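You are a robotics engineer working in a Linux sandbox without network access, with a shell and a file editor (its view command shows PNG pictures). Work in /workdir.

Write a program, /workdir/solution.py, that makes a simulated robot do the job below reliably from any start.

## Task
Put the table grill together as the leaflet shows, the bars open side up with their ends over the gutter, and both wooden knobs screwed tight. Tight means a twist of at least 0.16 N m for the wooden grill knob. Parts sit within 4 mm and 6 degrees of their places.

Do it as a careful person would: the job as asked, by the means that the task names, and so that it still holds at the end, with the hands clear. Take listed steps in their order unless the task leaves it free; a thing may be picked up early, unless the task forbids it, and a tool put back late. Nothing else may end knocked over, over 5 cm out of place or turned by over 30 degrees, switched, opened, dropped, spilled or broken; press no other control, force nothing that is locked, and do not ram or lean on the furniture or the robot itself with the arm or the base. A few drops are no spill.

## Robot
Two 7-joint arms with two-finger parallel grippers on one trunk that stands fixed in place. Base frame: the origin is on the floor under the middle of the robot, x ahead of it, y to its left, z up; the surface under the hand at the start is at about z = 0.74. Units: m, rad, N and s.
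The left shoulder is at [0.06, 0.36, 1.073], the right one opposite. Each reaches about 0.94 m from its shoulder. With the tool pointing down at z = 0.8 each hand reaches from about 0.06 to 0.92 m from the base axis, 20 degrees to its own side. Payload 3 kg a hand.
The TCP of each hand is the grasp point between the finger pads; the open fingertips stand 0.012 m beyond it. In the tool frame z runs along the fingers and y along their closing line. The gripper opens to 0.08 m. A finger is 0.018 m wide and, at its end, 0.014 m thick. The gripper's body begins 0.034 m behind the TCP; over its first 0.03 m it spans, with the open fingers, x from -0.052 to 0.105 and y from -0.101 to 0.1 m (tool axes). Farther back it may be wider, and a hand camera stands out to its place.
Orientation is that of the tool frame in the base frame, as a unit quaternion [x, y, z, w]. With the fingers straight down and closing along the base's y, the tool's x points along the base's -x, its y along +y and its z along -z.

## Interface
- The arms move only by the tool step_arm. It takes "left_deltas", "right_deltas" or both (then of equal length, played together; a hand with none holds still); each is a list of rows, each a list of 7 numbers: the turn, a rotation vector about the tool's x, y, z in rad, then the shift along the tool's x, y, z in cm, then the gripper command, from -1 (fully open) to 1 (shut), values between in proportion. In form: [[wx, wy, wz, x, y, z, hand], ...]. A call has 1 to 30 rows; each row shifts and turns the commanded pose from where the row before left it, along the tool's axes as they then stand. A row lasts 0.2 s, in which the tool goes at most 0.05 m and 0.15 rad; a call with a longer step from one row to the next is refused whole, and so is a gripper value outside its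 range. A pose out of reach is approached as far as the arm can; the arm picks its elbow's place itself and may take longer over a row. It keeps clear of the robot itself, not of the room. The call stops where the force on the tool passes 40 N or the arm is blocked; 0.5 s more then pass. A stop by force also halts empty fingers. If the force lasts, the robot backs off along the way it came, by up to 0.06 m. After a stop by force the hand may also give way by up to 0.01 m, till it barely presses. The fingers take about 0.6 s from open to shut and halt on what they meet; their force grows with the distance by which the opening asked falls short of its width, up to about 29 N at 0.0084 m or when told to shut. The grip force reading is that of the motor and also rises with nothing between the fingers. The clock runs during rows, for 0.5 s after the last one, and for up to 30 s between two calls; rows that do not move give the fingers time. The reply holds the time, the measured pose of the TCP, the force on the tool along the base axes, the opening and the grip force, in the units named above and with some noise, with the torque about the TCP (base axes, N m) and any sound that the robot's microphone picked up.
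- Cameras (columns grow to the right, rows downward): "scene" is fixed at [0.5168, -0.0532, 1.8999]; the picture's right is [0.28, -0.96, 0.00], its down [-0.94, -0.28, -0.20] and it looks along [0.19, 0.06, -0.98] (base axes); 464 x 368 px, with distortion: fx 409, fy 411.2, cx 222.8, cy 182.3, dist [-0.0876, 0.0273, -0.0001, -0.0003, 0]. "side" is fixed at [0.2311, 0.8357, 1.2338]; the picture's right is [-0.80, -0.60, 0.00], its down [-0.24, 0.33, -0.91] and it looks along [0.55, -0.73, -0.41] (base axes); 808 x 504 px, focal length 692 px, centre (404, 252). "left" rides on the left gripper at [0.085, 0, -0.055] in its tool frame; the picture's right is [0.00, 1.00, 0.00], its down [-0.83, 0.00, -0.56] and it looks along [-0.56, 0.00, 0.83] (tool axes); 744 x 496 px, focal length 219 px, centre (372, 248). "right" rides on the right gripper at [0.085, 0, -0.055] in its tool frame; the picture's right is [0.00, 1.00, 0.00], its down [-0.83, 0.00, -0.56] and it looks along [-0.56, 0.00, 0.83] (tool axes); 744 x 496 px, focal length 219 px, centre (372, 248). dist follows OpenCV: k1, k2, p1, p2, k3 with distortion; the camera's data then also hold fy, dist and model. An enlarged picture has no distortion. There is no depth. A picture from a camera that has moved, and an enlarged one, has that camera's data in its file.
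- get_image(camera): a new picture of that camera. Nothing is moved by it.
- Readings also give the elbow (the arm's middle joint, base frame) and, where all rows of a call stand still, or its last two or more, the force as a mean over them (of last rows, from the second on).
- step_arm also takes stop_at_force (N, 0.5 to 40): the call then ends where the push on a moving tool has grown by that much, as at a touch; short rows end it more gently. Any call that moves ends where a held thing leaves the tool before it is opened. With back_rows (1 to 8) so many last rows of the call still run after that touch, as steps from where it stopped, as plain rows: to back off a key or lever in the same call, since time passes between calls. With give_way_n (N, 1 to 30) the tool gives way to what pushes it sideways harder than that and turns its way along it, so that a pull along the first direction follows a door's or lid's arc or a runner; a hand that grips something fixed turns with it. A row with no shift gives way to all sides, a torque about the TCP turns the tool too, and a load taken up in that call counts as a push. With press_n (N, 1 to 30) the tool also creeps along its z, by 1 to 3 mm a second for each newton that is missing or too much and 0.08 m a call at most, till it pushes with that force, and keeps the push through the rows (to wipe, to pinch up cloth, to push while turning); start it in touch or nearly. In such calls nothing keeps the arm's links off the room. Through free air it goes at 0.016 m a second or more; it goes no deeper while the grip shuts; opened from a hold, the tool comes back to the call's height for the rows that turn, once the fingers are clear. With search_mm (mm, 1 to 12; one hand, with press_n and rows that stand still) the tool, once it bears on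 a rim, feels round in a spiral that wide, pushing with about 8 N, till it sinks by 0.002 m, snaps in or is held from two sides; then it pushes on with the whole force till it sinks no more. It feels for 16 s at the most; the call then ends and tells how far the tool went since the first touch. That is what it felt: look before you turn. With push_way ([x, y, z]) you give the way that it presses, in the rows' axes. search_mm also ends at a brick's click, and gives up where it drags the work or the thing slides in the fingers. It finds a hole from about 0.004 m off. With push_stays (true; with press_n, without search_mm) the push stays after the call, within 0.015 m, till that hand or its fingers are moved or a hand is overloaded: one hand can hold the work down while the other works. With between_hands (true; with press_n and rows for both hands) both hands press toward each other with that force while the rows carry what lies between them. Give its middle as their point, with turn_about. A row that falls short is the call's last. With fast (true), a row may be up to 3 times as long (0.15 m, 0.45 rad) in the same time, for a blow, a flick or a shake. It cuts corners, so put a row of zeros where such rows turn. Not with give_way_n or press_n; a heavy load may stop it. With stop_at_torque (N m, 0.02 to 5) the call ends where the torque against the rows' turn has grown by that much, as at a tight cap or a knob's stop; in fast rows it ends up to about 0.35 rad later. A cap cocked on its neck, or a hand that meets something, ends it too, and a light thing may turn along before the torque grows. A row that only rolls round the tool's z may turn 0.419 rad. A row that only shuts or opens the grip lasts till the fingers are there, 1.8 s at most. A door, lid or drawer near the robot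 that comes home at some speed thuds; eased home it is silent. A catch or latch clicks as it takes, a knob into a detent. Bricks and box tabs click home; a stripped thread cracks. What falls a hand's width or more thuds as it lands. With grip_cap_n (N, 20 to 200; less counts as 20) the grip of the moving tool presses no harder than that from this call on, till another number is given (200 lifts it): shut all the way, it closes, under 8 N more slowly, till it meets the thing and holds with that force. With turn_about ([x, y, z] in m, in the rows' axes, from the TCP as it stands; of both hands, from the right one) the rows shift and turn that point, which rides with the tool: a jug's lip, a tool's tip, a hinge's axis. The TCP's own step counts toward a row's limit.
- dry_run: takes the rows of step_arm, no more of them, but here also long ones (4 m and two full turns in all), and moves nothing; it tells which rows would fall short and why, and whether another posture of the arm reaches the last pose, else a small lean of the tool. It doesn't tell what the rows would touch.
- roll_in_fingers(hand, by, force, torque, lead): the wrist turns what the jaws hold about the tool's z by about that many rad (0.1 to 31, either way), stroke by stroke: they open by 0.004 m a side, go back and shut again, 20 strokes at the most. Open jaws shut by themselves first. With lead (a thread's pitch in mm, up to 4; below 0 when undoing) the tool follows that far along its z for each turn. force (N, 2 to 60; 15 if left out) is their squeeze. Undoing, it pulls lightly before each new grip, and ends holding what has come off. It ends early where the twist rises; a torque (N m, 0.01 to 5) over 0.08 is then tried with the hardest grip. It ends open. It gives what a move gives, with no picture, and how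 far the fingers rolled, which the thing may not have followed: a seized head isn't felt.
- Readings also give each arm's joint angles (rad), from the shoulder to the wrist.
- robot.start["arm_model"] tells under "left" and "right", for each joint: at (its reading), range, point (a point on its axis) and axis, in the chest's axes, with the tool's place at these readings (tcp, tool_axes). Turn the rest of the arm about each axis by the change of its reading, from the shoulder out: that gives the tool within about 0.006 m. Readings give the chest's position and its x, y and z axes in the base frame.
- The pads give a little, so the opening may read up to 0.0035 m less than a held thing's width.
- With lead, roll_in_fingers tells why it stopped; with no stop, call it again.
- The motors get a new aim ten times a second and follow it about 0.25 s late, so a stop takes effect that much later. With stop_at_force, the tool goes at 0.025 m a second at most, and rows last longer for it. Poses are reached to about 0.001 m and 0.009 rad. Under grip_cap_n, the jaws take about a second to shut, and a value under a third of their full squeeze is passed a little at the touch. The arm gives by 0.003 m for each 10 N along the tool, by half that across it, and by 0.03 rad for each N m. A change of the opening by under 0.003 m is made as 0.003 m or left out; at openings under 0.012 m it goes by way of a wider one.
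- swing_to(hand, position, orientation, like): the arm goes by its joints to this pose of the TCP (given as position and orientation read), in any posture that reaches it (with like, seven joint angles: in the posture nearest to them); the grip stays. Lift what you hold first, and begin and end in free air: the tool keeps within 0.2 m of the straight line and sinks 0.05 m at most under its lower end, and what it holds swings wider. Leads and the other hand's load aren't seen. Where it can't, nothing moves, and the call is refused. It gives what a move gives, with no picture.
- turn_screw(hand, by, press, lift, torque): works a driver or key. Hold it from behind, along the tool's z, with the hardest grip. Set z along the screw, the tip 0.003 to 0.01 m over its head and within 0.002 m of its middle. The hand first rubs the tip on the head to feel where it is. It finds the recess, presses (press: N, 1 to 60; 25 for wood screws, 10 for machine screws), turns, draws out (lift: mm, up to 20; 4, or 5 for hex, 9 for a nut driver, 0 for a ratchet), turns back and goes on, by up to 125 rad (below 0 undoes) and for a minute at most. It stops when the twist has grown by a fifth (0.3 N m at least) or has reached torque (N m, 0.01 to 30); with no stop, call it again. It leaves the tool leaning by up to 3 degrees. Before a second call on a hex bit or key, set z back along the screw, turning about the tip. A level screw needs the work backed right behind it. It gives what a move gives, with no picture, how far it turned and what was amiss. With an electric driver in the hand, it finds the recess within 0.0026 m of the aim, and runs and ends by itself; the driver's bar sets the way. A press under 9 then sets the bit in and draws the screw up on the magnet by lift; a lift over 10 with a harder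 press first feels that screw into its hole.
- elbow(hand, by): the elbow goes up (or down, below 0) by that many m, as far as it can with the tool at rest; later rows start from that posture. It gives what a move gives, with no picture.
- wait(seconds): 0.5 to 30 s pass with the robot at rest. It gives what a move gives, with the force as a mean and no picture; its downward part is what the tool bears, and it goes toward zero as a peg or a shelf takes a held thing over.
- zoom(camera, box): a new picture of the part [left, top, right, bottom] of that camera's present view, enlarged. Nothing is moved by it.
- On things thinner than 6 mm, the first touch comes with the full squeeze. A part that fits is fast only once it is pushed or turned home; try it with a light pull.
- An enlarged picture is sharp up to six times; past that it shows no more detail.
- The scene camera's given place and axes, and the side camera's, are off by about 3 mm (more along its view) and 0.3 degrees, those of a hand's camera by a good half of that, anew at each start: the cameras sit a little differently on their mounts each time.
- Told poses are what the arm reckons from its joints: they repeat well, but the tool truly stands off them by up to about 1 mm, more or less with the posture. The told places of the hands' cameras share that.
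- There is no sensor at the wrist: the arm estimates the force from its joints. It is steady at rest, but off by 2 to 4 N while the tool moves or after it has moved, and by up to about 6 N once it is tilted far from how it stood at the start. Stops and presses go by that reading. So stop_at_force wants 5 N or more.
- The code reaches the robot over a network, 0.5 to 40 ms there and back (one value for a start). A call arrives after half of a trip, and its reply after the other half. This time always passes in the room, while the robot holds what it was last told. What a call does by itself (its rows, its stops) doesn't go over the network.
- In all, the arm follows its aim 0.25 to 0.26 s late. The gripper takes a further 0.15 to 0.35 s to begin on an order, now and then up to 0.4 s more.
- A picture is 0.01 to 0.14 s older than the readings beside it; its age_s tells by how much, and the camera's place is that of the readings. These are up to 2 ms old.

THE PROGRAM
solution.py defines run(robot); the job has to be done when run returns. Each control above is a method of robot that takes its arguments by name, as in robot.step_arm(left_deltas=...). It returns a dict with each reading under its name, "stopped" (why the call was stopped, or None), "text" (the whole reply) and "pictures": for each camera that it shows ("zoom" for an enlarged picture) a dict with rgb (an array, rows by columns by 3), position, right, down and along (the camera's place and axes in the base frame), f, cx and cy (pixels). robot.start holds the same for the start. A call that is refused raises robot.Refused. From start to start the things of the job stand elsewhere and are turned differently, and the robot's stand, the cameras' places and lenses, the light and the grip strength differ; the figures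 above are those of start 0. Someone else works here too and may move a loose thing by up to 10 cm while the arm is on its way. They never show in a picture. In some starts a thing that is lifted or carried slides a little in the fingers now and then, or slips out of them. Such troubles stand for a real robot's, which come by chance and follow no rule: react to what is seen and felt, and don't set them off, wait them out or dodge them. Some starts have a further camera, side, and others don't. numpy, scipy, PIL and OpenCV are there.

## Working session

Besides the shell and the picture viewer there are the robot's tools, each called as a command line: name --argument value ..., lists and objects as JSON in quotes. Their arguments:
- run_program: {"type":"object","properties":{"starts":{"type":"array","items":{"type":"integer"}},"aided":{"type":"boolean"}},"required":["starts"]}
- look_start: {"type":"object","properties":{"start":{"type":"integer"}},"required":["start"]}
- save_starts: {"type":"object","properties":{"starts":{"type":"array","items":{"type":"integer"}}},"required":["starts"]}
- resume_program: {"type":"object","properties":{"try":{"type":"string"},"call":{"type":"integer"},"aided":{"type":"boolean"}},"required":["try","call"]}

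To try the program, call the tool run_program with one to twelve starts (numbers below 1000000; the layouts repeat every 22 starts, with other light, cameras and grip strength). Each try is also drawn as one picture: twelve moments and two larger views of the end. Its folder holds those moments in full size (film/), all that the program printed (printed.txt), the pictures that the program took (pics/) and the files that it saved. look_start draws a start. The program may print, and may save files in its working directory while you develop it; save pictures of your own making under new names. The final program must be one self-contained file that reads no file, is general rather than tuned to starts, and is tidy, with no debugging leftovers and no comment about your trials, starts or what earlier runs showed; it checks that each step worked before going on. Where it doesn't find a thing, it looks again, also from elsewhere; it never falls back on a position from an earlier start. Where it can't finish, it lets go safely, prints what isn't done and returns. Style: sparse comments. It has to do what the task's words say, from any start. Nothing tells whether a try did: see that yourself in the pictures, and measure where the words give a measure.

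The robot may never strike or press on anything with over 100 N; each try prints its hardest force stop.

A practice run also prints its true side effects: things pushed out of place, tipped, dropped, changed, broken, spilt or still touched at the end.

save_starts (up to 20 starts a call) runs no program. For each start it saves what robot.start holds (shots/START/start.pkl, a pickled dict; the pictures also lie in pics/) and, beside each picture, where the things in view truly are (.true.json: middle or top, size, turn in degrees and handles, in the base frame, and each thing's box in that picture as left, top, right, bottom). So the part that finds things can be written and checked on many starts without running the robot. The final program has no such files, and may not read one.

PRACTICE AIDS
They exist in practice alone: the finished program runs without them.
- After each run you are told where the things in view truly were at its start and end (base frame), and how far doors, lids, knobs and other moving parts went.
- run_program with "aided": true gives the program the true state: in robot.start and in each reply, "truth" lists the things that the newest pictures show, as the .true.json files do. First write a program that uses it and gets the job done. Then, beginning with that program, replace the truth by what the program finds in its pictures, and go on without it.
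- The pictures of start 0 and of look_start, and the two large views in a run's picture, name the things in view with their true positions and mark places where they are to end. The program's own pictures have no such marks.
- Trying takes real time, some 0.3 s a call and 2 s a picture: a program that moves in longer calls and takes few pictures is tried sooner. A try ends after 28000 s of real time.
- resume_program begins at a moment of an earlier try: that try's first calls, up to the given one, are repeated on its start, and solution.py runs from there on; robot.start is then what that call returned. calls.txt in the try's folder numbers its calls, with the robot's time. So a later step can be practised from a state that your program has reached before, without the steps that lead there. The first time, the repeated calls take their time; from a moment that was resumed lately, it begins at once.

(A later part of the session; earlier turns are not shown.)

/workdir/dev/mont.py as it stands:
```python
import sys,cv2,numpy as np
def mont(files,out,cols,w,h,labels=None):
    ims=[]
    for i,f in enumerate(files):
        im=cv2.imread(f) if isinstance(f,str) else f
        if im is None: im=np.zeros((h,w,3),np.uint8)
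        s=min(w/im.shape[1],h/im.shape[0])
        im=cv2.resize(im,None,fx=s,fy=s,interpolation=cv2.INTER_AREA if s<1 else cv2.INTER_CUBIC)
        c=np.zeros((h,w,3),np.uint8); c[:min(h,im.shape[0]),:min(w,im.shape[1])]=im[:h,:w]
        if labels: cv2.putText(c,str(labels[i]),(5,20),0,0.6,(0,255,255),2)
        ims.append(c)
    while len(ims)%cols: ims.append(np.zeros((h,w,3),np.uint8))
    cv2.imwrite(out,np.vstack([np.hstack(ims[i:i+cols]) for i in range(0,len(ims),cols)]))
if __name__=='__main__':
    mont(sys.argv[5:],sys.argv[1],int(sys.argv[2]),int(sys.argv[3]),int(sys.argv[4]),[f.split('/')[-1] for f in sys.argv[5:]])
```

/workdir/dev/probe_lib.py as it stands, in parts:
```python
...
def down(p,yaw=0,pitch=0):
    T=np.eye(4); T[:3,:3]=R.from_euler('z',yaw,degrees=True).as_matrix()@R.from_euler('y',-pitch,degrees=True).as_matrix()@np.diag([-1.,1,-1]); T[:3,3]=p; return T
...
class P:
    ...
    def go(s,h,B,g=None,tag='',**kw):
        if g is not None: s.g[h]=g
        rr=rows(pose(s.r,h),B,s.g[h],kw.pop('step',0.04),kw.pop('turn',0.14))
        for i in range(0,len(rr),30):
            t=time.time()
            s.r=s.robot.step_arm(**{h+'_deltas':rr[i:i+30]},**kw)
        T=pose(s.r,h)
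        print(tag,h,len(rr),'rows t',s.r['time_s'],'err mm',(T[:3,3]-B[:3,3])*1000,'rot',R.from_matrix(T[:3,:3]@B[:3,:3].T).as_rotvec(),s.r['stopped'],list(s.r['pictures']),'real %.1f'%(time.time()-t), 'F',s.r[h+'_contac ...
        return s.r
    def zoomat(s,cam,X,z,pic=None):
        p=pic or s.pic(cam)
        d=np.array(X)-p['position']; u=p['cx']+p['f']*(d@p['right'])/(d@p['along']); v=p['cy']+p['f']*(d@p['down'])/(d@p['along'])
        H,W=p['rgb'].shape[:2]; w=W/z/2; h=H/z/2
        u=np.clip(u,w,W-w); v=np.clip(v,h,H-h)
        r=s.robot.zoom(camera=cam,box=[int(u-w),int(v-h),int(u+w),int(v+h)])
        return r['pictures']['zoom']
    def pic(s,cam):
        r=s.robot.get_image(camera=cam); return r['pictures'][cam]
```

View /workdir/out/m1.png

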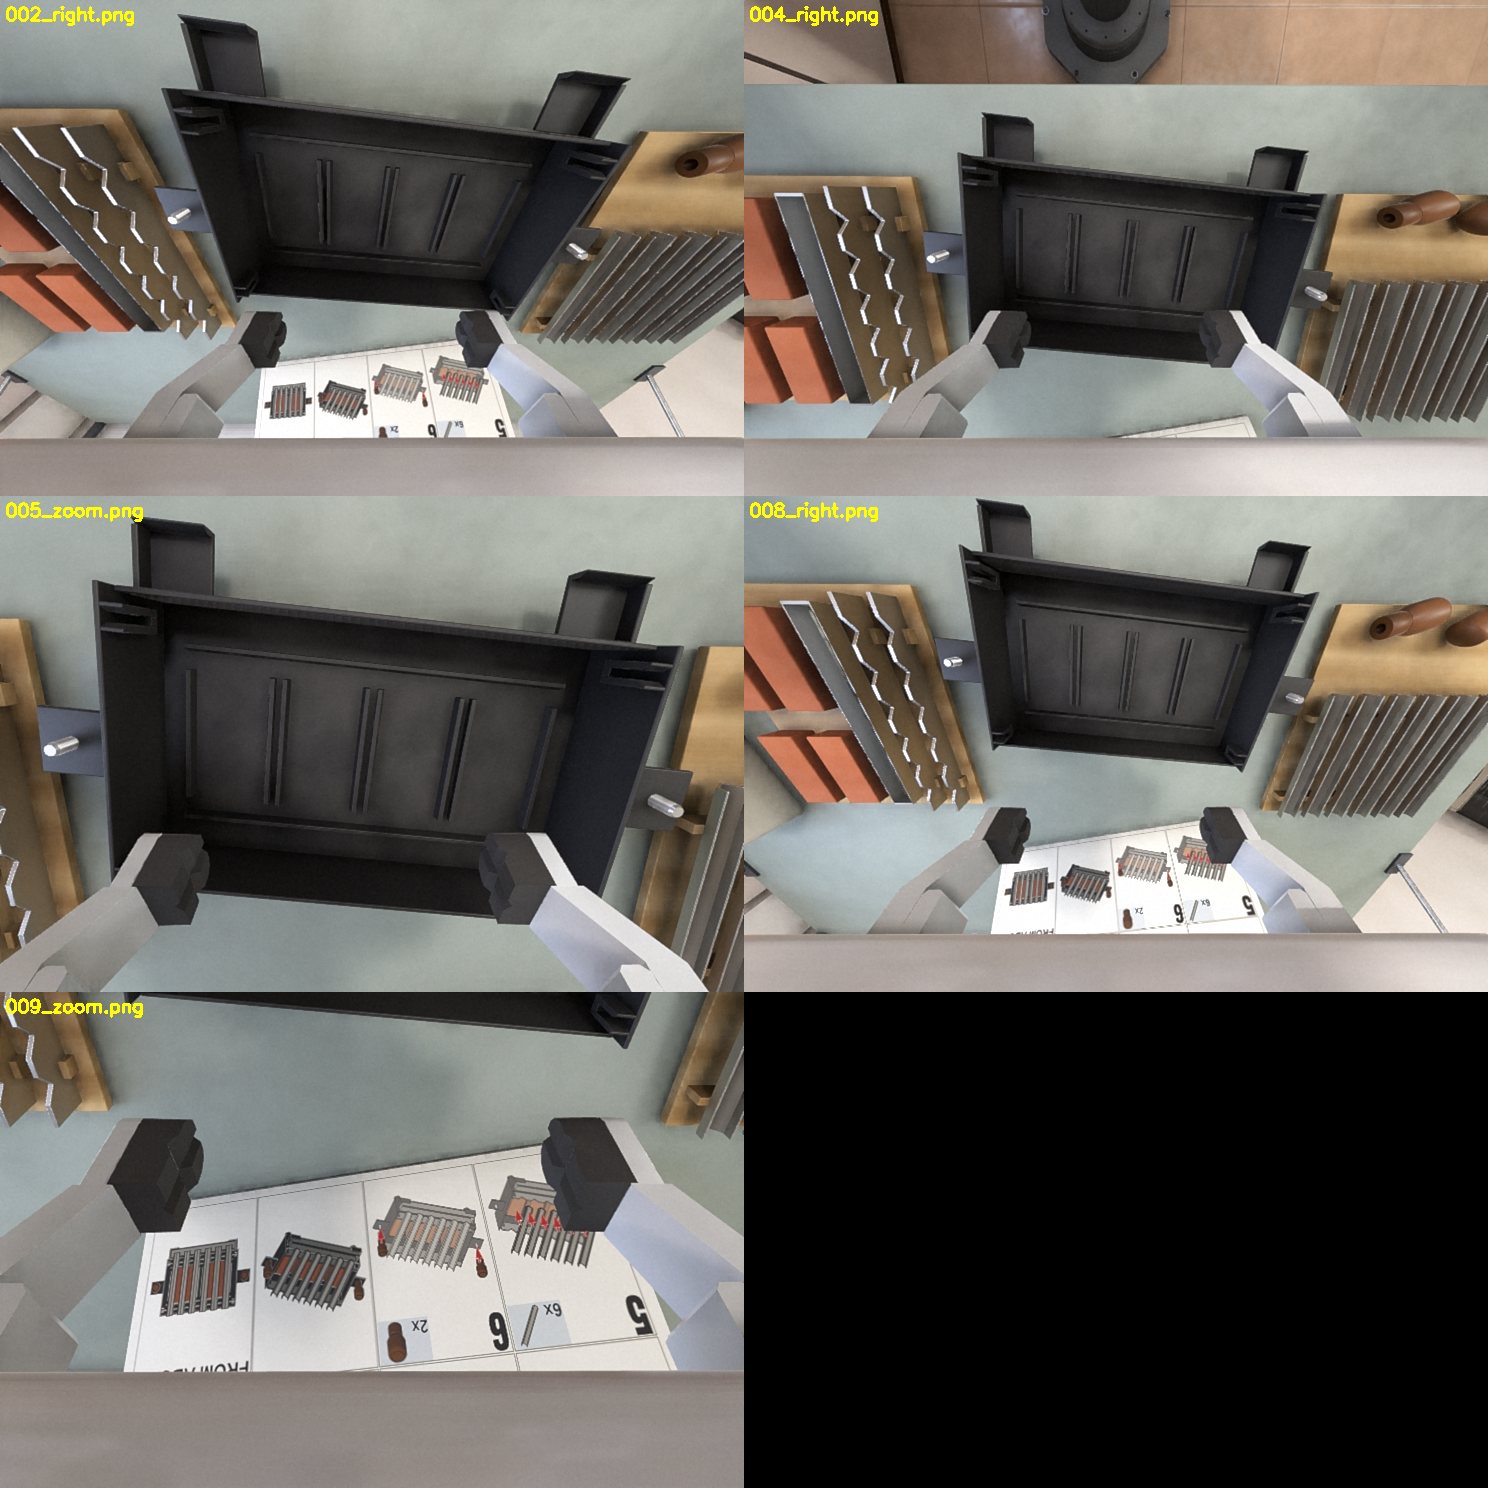

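```bash
cd /workdir
python3 - <<'E'
s=open('dev/probe_lib.py').read()
s=s.replace("        return s.r\n","        if np.linalg.norm(T[:3,3]-B[:3,3])>0.004: print('   !!',[l for l in s.r['text'].split('\\n') if not l.startswith(('left_','right_','chest','time'))], s.r[h+'_joint angles'])\n        return s.r\n",1)
open('dev/probe_lib.py','w').write(s)
E
cat dev/probe_lib.py > solution.py; cat >> solution.py <<'E'
def run(robot):
    p=P(robot)
    c=np.array([0.6935,0.045,0]); a=np.radians(-96); u=np.array([np.cos(a),np.sin(a),0]); v=np.array([-u[1],u[0],0])
    B=lambda x,y,z: c+u*x+v*y+[0,0,z]
    def shots(h,pts):
        im=p.pic(h)
        for X,z in pts: p.zoomat(h,X,z,im)
    p.go('left',down([0.5,0.45,1.05]))
    p.go('right',down([0.70,0.0,0.90],0,0))
    shots('right',[(B(.14,.07,.81),4),(B(.14,-.07,.81),3.5),(B(0.05,0,.76),3),(B(.12,-.10,.80),3),(B(.17,0,.80),4)])
    p.go('right',down([0.70,-0.02,0.90],84,0))
    shots('right',[(B(.14,.07,.81),3),(B(.14,-.07,.81),3),(B(0.05,0,.76),3),(B(.17,0,.80),3)])
    p.go('right',down([0.68,-0.04,0.88],-60,0))
    p.go('right',down([0.68,-0.06,0.88],-96,0))
    shots('right',[(B(.14,.07,.81),4),(B(.14,-.07,.81),4),(B(0.05,0,.76),3),(B(.12,-.10,.80),4)])
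    p.go('right',down([0.55,-0.02,0.86],0,30))
    shots('right',[(B(.12,-.10,.78),3),(B(-.12,-.10,.78),3),(B(0,-.08,.78),1.7)])
    p.go('right',down([0.60,-0.2,0.92],0,0))
    p.go('right',down([0.72,-0.28,0.86],0,0))
    shots('right',[([0.68,-0.3,0.76],1.6)])
    p.go('right',down([0.72,-0.20,0.86],-90,0))
    shots('right',[([0.70,-0.21,0.77],2),([0.81,-0.21,0.77],2)])
    p.go('right',down([0.72,-0.28,0.90],90,0))
    shots('right',[([0.66,-0.29,0.77],2.5)])
    p.go('right',down([0.5,-0.4,1.05],0,0))
    p.go('left',down([0.70,0.40,0.83],0,0))
    shots('left',[([0.637,0.344,0.767],3),([0.637,0.431,0.767],3),([0.717,0.40,0.767],3)])
    p.go('left',down([0.66,0.38,0.85],-90,0))
    shots('left',[([0.637,0.344,0.767],3),([0.637,0.431,0.767],3),([0.8,0.40,0.767],2)])
    p.go('left',down([0.70,0.20,0.95],0,0))
    p.go('left',down([0.72,0.08,0.90],0,0))
    shots('left',[(B(-.14,.07,.81),4),(B(-.14,-.07,.81),3.5),(B(-.17,0,.80),4)])
    p.go('left',down([0.74,0.05,0.93],0,20))
    shots('left',[([0.95,-0.13,0.78],4),([0.96,-0.03,0.78],4)])
    p.go('left',down([0.80,0.05,0.93],-20,35))
    shots('left',[([0.95,-0.13,0.78],4)])
    p.go('left',down([0.6,0.36,1.0],0,0))
    for x in (0.80,0.82,0.84,0.85,0.86,0.87):
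        p.go('left',down([x,0.36,0.86],0,0)); print(p.r['left_joint angles'])
E
```

```text
(no output)
```

run_program --starts '[0]'

```text
start 0: the program ran to its end; ended at 55 s after 68 calls; force stops 0; side effects: none; picture: runs/006_start0/film.png
truly, at the start (base frame, m): table grill body middle [0.674, 0.047, 0.781], turned -96.0 degrees; grill bar middle [0.816, 0.495, 0.766], turned -90.0 degrees; grill bar middle [0.815, 0.457, 0.766], turned -90.0 degrees; grill bar middle [0.815, 0.419, 0.766], turned -90.0 degrees; grill bar middle [0.815, 0.381, 0.766], turned -90.0 degrees; grill bar middle [0.815, 0.343, 0.766], turned -90.0 degrees; grill bar middle [0.815, 0.305, 0.766], turned -90.0 degrees; notched bearer middle [0.751, -0.209, 0.766], turned 0.0 degrees; notched bearer middle [0.751, -0.246, 0.766], turned 0.0 degrees; grease gutter middle [0.751, -0.294, 0.762], turned 0.0 degrees; fire brick middle [0.678, -0.348, 0.763], turned -90.0 degrees; fire brick middle [0.678, -0.412, 0.763], turned -90.0 degrees; fire brick middle [0.822, -0.349, 0.763], turned -90.0 degrees; fire brick middle [0.822, -0.413, 0.763], turned -90.0 degrees; wooden grill knob middle [0.637, 0.431, 0.767], turned 129.0 degrees; wooden grill knob middle [0.637, 0.344, 0.767], turned -73.0 degrees
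truly, at the end (base frame, m): table grill body middle [0.674, 0.047, 0.781], turned -96.0 degrees; grill bar middle [0.816, 0.495, 0.766], turned -90.0 degrees; grill bar middle [0.815, 0.457, 0.766], turned -90.0 degrees; grill bar middle [0.815, 0.419, 0.766], turned -90.0 degrees; grill bar middle [0.815, 0.381, 0.766], turned -90.0 degrees; grill bar middle [0.815, 0.343, 0.766], turned -90.0 degrees; grill bar middle [0.815, 0.305, 0.766], turned -90.0 degrees; notched bearer middle [0.751, -0.209, 0.766], turned 0.0 degrees; notched bearer middle [0.751, -0.246, 0.766], turned 0.0 degrees; grease gutter middle [0.751, -0.294, 0.762], turned 0.0 degrees; fire brick middle [0.678, -0.348, 0.763], turned -90.0 degrees; fire brick middle [0.678, -0.412, 0.763], turned -90.0 degrees; fire brick middle [0.822, -0.349, 0.763], turned -90.0 degrees; fire brick middle [0.822, -0.413, 0.763], turned -90.0 degrees; wooden grill knob middle [0.637, 0.431, 0.767], turned 129.0 degrees; wooden grill knob middle [0.637, 0.344, 0.767], turned -73.0 degrees
e [] real 2.5 F [1.4, -2.5, 2.5] w 0.08 0.1
 right 5 rows t 17.4 err mm [-0.1  0.5  0.8] rot [ 0.     0.006 -0.004] None [] real 1.2 F [-0.7, -1.6, -0.1] w 0.08 0.0
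 right 4 rows t 18.7 err mm [ 1.3 -0.4  0.4] rot [ 0.002  0.006 -0.002] None [] real 0.9 F [-0.3, -0.7, 0.4] w 0.08 0.2
 right 12 rows t 21.7 err mm [-0.6 -1.2  0. ] rot [-0.0042 -0.0071 -0.    ] None [] real 2.2 F [1.3, -2.3, -1.2] w 0.08 0.1
 right 23 rows t 26.9 err mm [ 0.6  1.2 -1.2] rot [ 0.0014 -0.0014  0.0127] None [] real 3.7 F [1.5, -2.8, -1.6] w 0.08 0.1
 right 12 rows t 29.9 err mm [-0.9  1.9 -0.4] rot [-0.004  0.002 -0.01 ] None [] real 2.2 F [0.6, -1.6, -0.5] w 0.08 0.2
 left 8 rows t 32.8 err mm [-0.1  0.6  1.3] rot [0. 0. 0.] None [] real 1.7 F [-2.0, -1.0, 0.9] w 0.08 0.2
 left 12 rows t 36.6 err mm [-0.1 -0.5 -0.9] rot [ 0.0042 -0.0014  0.0057] None [] real 2.4 F [-1.1, -1.2, 2.1] w 0.08 0.2
 left 12 rows t 39.6 err mm [-0.7  0.3  0.8] rot [-0.006  0.    -0.002] None [] real 2.1 F [-3.4, -0.1, 0.1] w 0.08 0.0
 left 4 rows t 40.9 err mm [-0.7  0.9  0.3] rot [ 0.004  0.002 -0.004] None [] real 1.2 F [-0.9, -1.6, 2.6] w 0.08 0.0
 left 3 rows t 42.3 err mm [ 0.1 -0.4 -0.3] rot [-0.002  -0.0006 -0.0003] None [] real 0.9 F [-1.5, -0.2, 1.2] w 0.08 0.1
 left 4 rows t 44.5 err mm [ 0.  -0.6 -0.3] rot [ 0.001  -0.002   0.0038] None [] real 1.2 F [-1.4, 0.2, 1.4] w 0.08 0.1
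 left 10 rows t 47.8 err mm [1.4 0.7 0.1] rot [ 0.    -0.004 -0.008] None [] real 2.2 F [-0.6, 0.7, 2.1] w 0.08 0.0
 left 7 rows t 50.5 err mm [-0.3  2.5 -0.1] rot [-0.002  0.004  0.002] None [] real 1.9 F [-0.8, -1.0, 1.3] w 0.08 0.1
[-0.077, 0.846, 0.101, 1.34, -0.089, 0.962, 0.044]
 left 1 rows t 51.2 err mm [-0.7 -0.6  0.1] rot [-0.002  0.006  0.002] None [] real 0.6 F [-2.7, -1.2, 0.6] w 0.08 0.0
[-0.065, 0.927, 0.098, 1.196, -0.089, 1.028, 0.042]
 left 1 rows t 52.1 err mm [ 0.3  0.4 -0.5] rot [ 0.    -0.004  0.002] None [] real 0.7 F [-2.2, -0.5, 1.7] w 0.08 0.0
[-0.054, 1.021, 0.094, 1.026, -0.091, 1.094, 0.037]
 left 1 rows t 53.0 err mm [ 0.1 -0.1  0.6] rot [ 0.    -0.004  0.002] None [] real 0.5 F [-2.2, 0.2, 2.0] w 0.08 0.1
[-0.047, 1.08, 0.093, 0.916, -0.091, 1.145, 0.033]
 left 1 rows t 53.8 err mm [-0.2 -0.1  0. ] rot [0.006 0.006 0.002] None [] real 0.8 F [-2.2, -1.2, 1.7] w 0.08 0.1
[-0.035, 1.176, 0.087, 0.738, -0.093, 1.234, 0.03]
 left 1 rows t 54.5 err mm [-2.  -0.5  0.9] rot [-0.004 -0.004 -0.006] None [] real 0.5 F [-1.1, 0.2, 2.4] w 0.08 0.1
[-0.026, 1.312, 0.087, 0.489, -0.084, 1.339, 0.009]
```

```bash
cd /workdir; head -12 runs/006_start0/printed.txt | cut -c1-200; ls runs/006_start0/pics/*.png | xargs -n1 basename | tr '\n' ' '; python3 dev/mont.py out/m1.png 3 660 440 $(ls runs/006_start0/pics/*zoom.png | head -12)
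```

```text
 left 4 rows t 1.4 err mm [-0.4 -0.5  0.8] rot [-0.002 -0.002  0.   ] None [] real 1.1 F [0.7, -2.2, 2.0] w 0.08 0.0
 right 9 rows t 3.7 err mm [-0.6 -0.   0.6] rot [-0.002  0.     0.   ] None [] real 1.5 F [-0.9, -0.3, 1.2] w 0.08 0.1
 right 11 rows t 6.6 err mm [-0.1  0.1 -0.9] rot [ 0.0042 -0.0016  0.0043] None [] real 1.9 F [-0.1, -0.1, 1.8] w 0.08 0.0
 right 18 rows t 10.9 err mm [-0.7  0.4 -1. ] rot [ 0.0017 -0.001  -0.0045] None [] real 3.3 F [-0.2, -1.5, 0.9] w 0.08 0.0
 right 5 rows t 12.4 err mm [ 0.2 -0.6  0. ] rot [-0.0015 -0.0013 -0.    ] None [] real 1.2 F [0.5, 0.9, 0.0] w 0.08 0.1
 right 13 rows t 15.7 err mm [-0.6 -0.2  0. ] rot [-0.0016 -0.0003  0.0058] None [] real 2.5 F [1.4, -2.5, 2.5] w 0.08 0.1
 right 5 rows t 17.4 err mm [-0.1  0.5  0.8] rot [ 0.     0.006 -0.004] None [] real 1.2 F [-0.7, -1.6, -0.1] w 0.08 0.0
 right 4 rows t 18.7 err mm [ 1.3 -0.4  0.4] rot [ 0.002  0.006 -0.002] None [] real 0.9 F [-0.3, -0.7, 0.4] w 0.08 0.2
 right 12 rows t 21.7 err mm [-0.6 -1.2  0. ] rot [-0.0042 -0.0071 -0.    ] None [] real 2.2 F [1.3, -2.3, -1.2] w 0.08 0.1
 right 23 rows t 26.9 err mm [ 0.6  1.2 -1.2] rot [ 0.0014 -0.0014  0.0127] None [] real 3.7 F [1.5, -2.8, -1.6] w 0.08 0.1
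 right 12 rows t 29.9 err mm [-0.9  1.9 -0.4] rot [-0.004  0.002 -0.01 ] None [] real 2.2 F [0.6, -1.6, -0.5] w 0.08 0.2
 left 8 rows t 32.8 err mm [-0.1  0.6  1.3] rot [0. 0. 0.] None [] real 1.7 F [-2.0, -1.0, 0.9] w 0.08 0.2
000_left.png 000_right.png 000_scene.png 000_side.png 003_right.png 004_zoom.png 005_zoom.png 006_zoom.png 007_zoom.png 008_zoom.png 011_right.png 012_zoom.png 013_zoom.png 014_zoom.png 015_zoom.png 019_right.png 020_zoom.png 021_zoom.png 022_zoom.png 023_zoom.png 025_right.png 026_zoom.png 027_zoom.png 028_zoom.png 032_right.png 033_zoom.png 035_right.png 036_zoom.png 037_zoom.png 040_right.png 041_zoom.png 045_left.png 046_zoom.png 047_zoom.png 048_zoom.png 050_left.png 051_zoom.png 052_zoom.png 053_zoom.png 057_left.png 058_zoom.png 059_zoom.png 060_zoom.png 062_left.png 063_zoom.png 064_zoom.png 066_left.png 067_zoom.png 
```

View /workdir/out/m1.png

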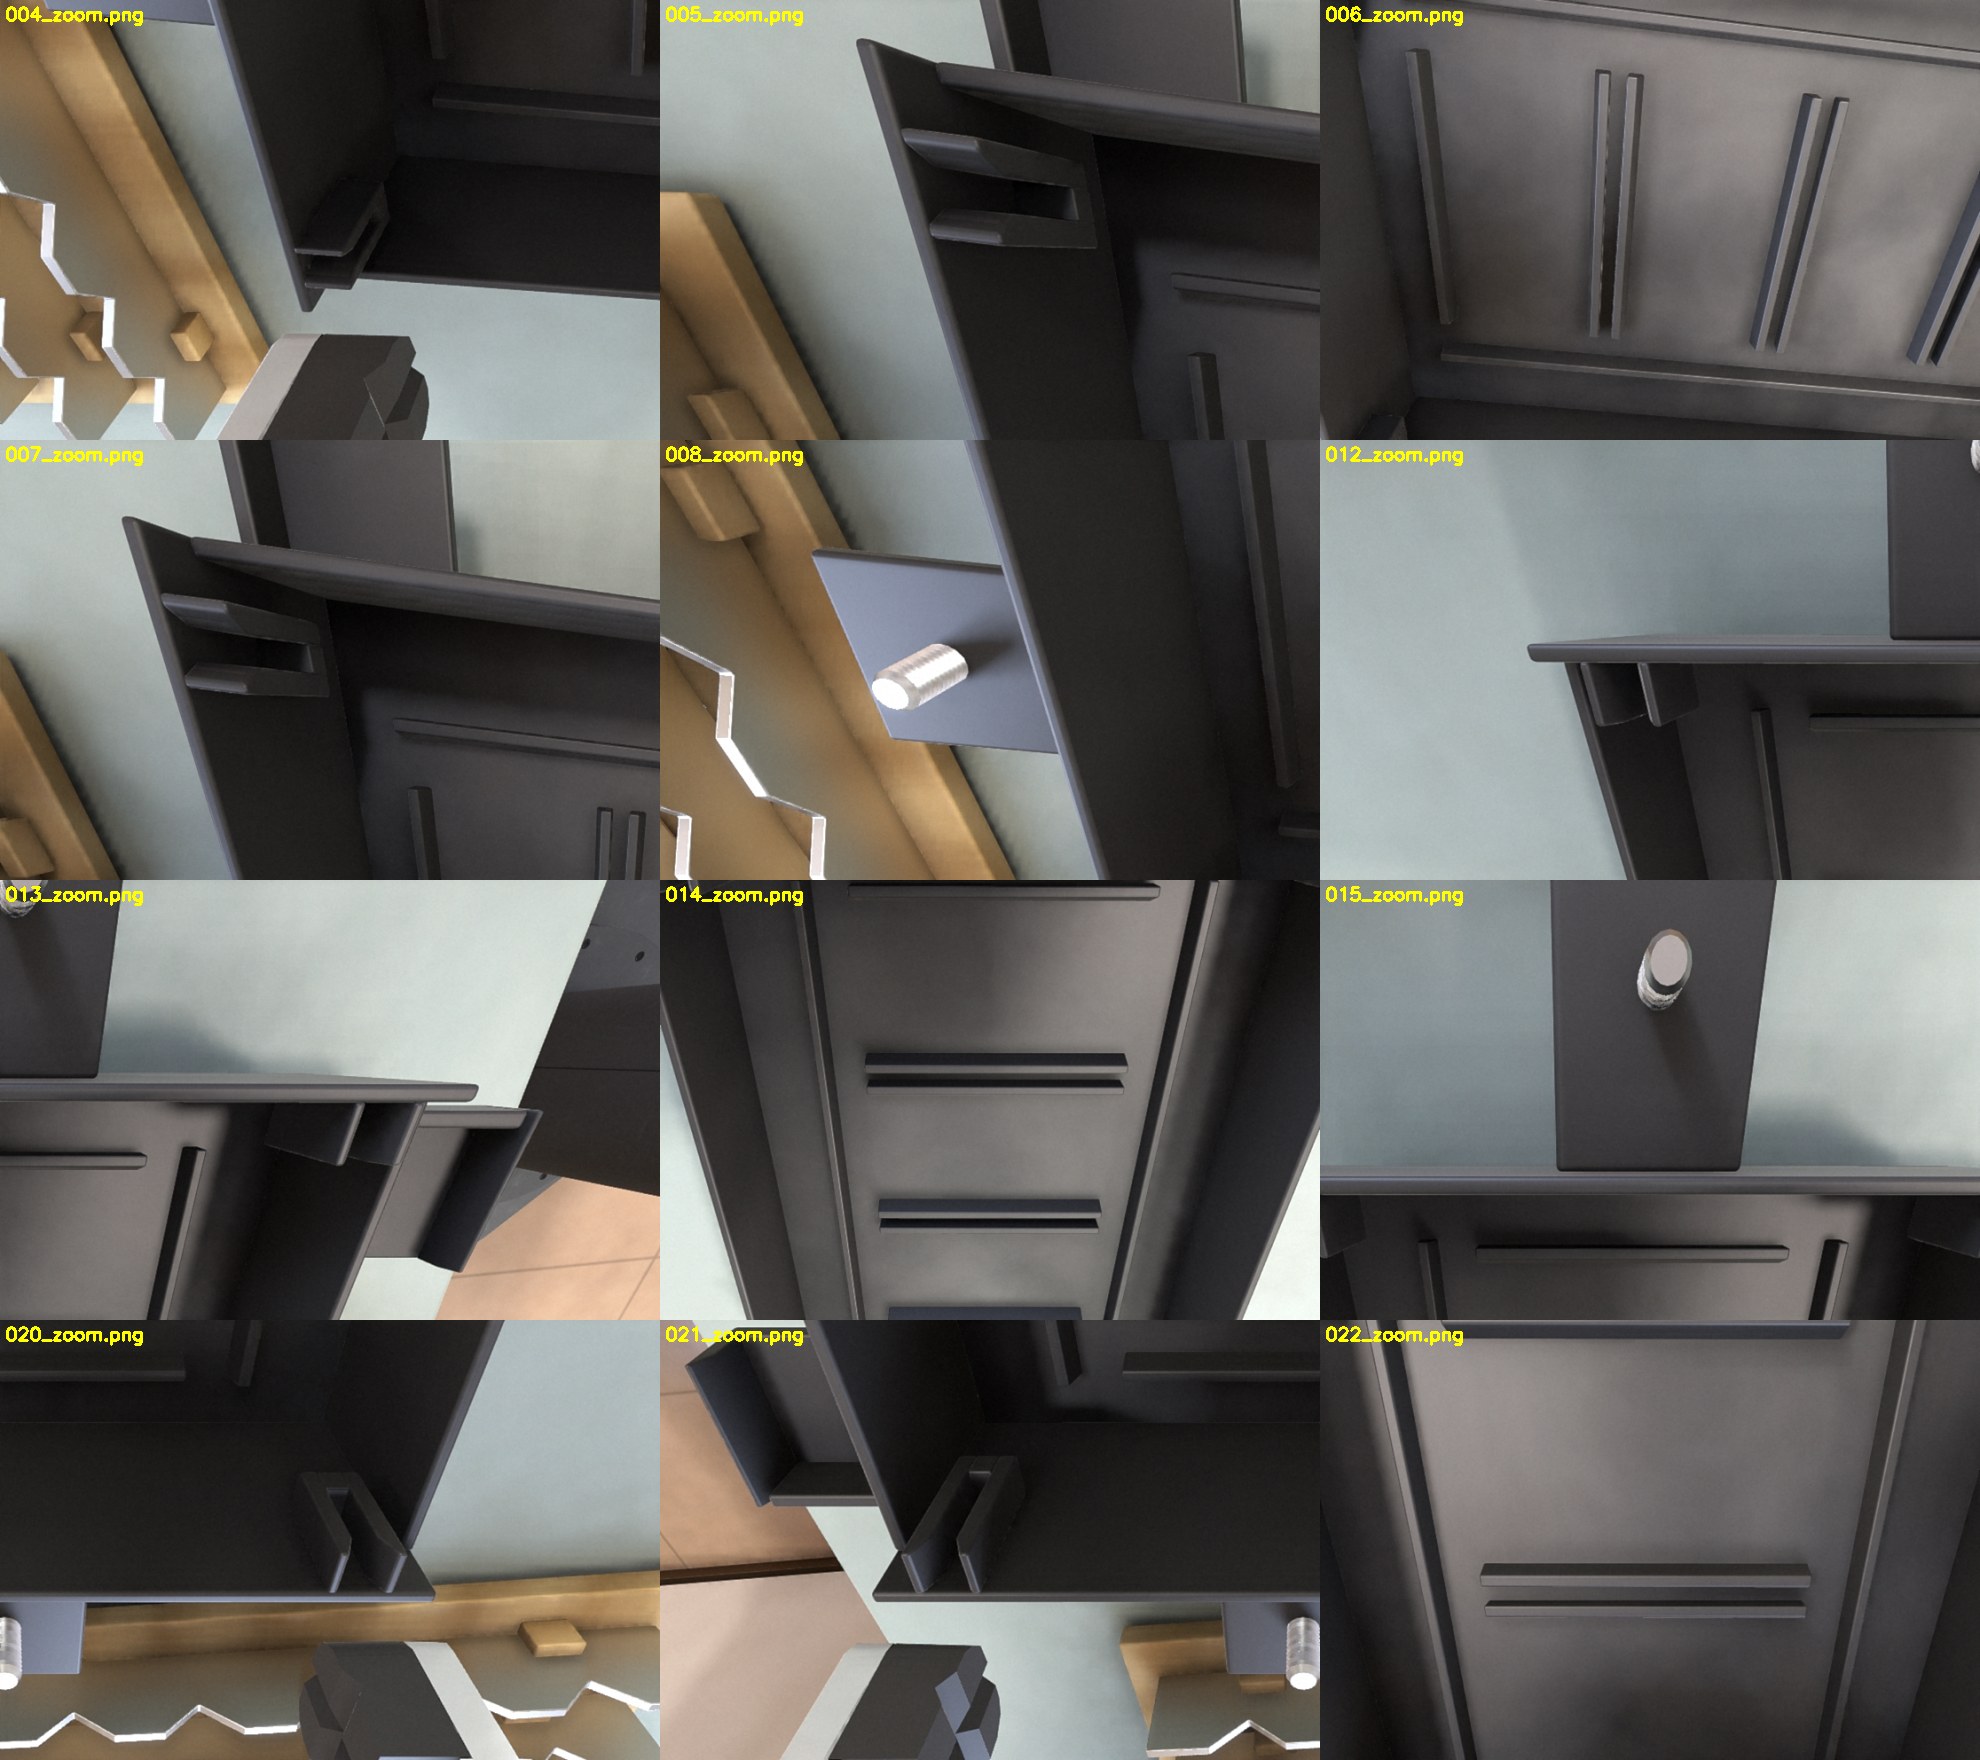

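```bash
cd /workdir; P=runs/006_start0/pics; python3 dev/mont.py out/m1.png 3 660 440 $P/026_zoom.png $P/028_zoom.png $P/033_zoom.png $P/036_zoom.png $P/037_zoom.png $P/041_zoom.png $P/046_zoom.png $P/048_zoom.png $P/051_zoom.png $P/053_zoom.png $P/063_zoom.png $P/067_zoom.png
```

```text
(no output)
```

View /workdir/out/m1.png

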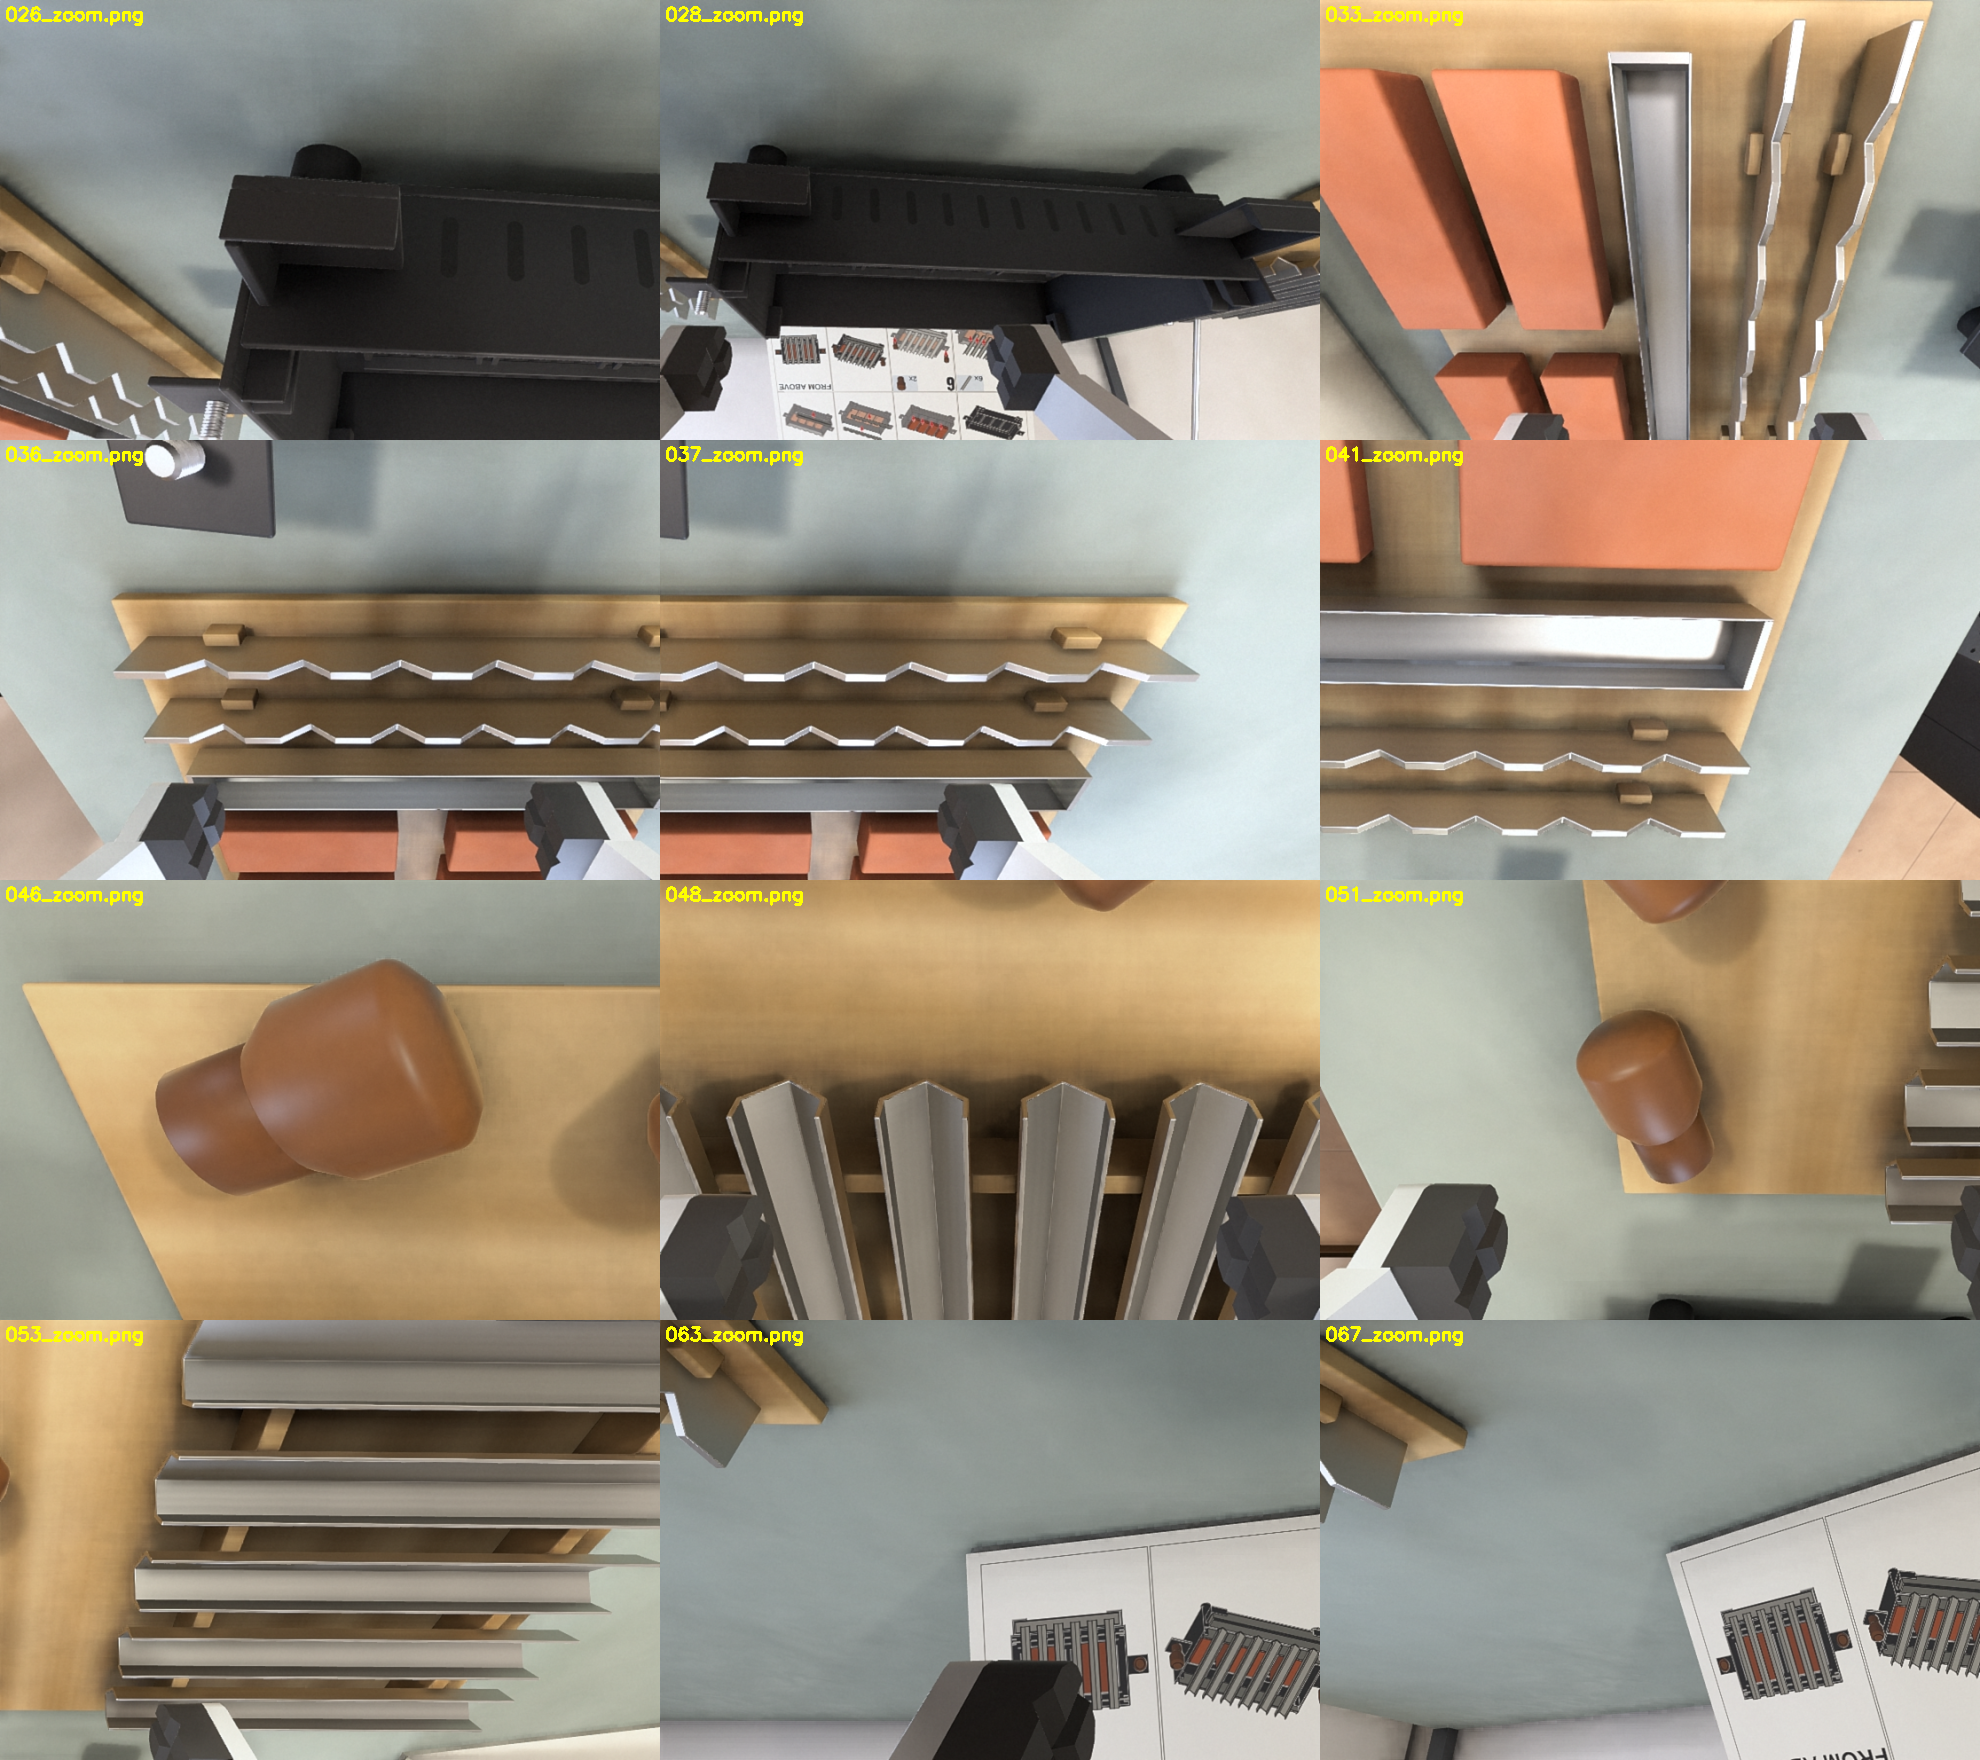

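```bash
cd /workdir; cat > dev/tri.py <<'E'
import json,numpy as np,cv2
np.set_printoptions(precision=1,suppress=True,linewidth=200)
def load(run,n):
    import glob
    f=glob.glob(f'/workdir/runs/{run}*/pics/{n:03d}_*.json')[0]
    p=json.load(open(f)); p={k:np.array(v) if isinstance(v,list) else v for k,v in p.items()}
    p['rgb']=cv2.imread(f[:-5]+'.png')[...,::-1].copy(); return p
def ray(p,u,v):
    d=p['along']+p['right']*(u-p['cx'])/p['f']+p['down']*(v-p['cy'])/p['f']; return p['position'],d/np.linalg.norm(d)
def tri(rays):
    A=sum(np.eye(3)-np.outer(d,d) for o,d in rays); b=sum((np.eye(3)-np.outer(d,d))@o for o,d in rays)
    X=np.linalg.solve(A,b); return X,max(np.linalg.norm(np.cross(X-o,d)) for o,d in rays)
if __name__=='__main__':
    c=np.array([0.6935,0.045,0.74]); a=np.radians(-96); u=np.array([np.cos(a),np.sin(a),0]); v=np.array([-u[1],u[0],0])
    cell={4:(0,0),5:(1,0),6:(2,0),7:(0,1),8:(1,1),12:(2,1),13:(0,2),14:(1,2),15:(2,2),20:(0,3),21:(1,3),22:(2,3),26:(0,0)}
    def T(name,*obs):
        rays=[]
        for n,x,y in obs:
            p=load('006',n); s=744/660; rays.append(ray(p,(x-cell[n][0]*660)*s,(y-cell[n][1]*440)*s))
        X,e=tri(rays); d=(X-c)*1000; print(name,np.array([d@u,d@v,d[2]]),'%.1f'%(e*1000))
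    T('endwall top front outer',(5,858,40),(13,478,1086),(21,874,1600))
    T('endwall top back outer',(4,306,311),(12,1528,646),(20,436,1598))
    T('front wall top at end',(5,940,66),(13,424,1104),(21,900,1548))
    T('back wall top at end',(4,322,276),(12,1570,664))
    T('stud top',(8,890,693),(15,1668,959),(21,1302,1682))
    T('ear corner back',(8,891,737),(20,83,1673))
    T('ear corner front',(8,812,551),(21,1227,1673))
    T('slot F inner tip',(5,932,230),(13,342,1163),(21,962,1552))
    T('slot F outer tip',(5,903,136),(21,906,1556))
    T('slot F floor',(5,1078,205),(21,980,1472))
    T('slot B floor',(4,378,205),(20,338,1491))
    T('slot B inner tip',(4,340,253),(12,1657,724),(20,345,1553))
    T('slot B outer tip',(4,350,288),(12,1600,724),(20,402,1555))
    T('floor corner front',(5,1135,365),(21,985,1423))
    T('end rib front end',(6,1417,50),(13,146,1160),(21,1128,1356))
    T('long rib front end',(5,1175,277),(13,198,1148),(21,1075,1382))
    T('rib2 front',(6,1603,72),(14,1126,1068))
    T('rib2 back',(6,1596,335),(14,866,1068))
    T('rib3 front',(6,1635,75),(14,1123,1090))
    T('bracket lip tip outer',(13,541,1111),(21,762,1505))
    T('bracket lip tip inner',(13,461,1271),(21,687,1365))
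    T('bracket endstop top',(13,524,1120),(21,770,1500))
E
python3 dev/tri.py
```

```text
endwall top front outer [143.4 -90.1  83.7] 0.8
endwall top back outer [143.4  88.2  83.4] 0.4
front wall top at end [139.9 -89.3  71.9] 0.5
back wall top at end [140.7  83.1  77.3] 0.8
stud top [174.5  -1.4  80.5] 0.7
ear corner back [195.7  19.6  61.7] 0.0
ear corner front [192.2 -21.6  64.6] 0.2
slot F inner tip [132.1 -68.1  87. ] 5.6
slot F outer tip [137.  -81.2  83. ] 4.3
slot F floor [129.2 -74.   59.1] 0.1
slot B floor [132.3  72.9  60.6] 0.8
slot B inner tip [130.3  66.   84. ] 0.6
slot B outer tip [130.1  77.3  84.5] 0.4
floor corner front [103.9 -55.3  87.5] 6.8
end rib front end [121.9 -46.8  22.6] 1.6
long rib front end [126.  -61.4  25.2] 0.9
rib2 front [ 67.7 -46.2  28. ] 0.8
rib2 back [66.8 44.3 27.3] 0.2
rib3 front [ 58.7 -46.5  27. ] 0.4
bracket lip tip outer [ 137.6 -125.1   60.1] 0.3
bracket lip tip inner [ 100.6 -125.5   60.2] 0.5
bracket endstop top [ 135.8 -122.2   60.4] 0.5
```

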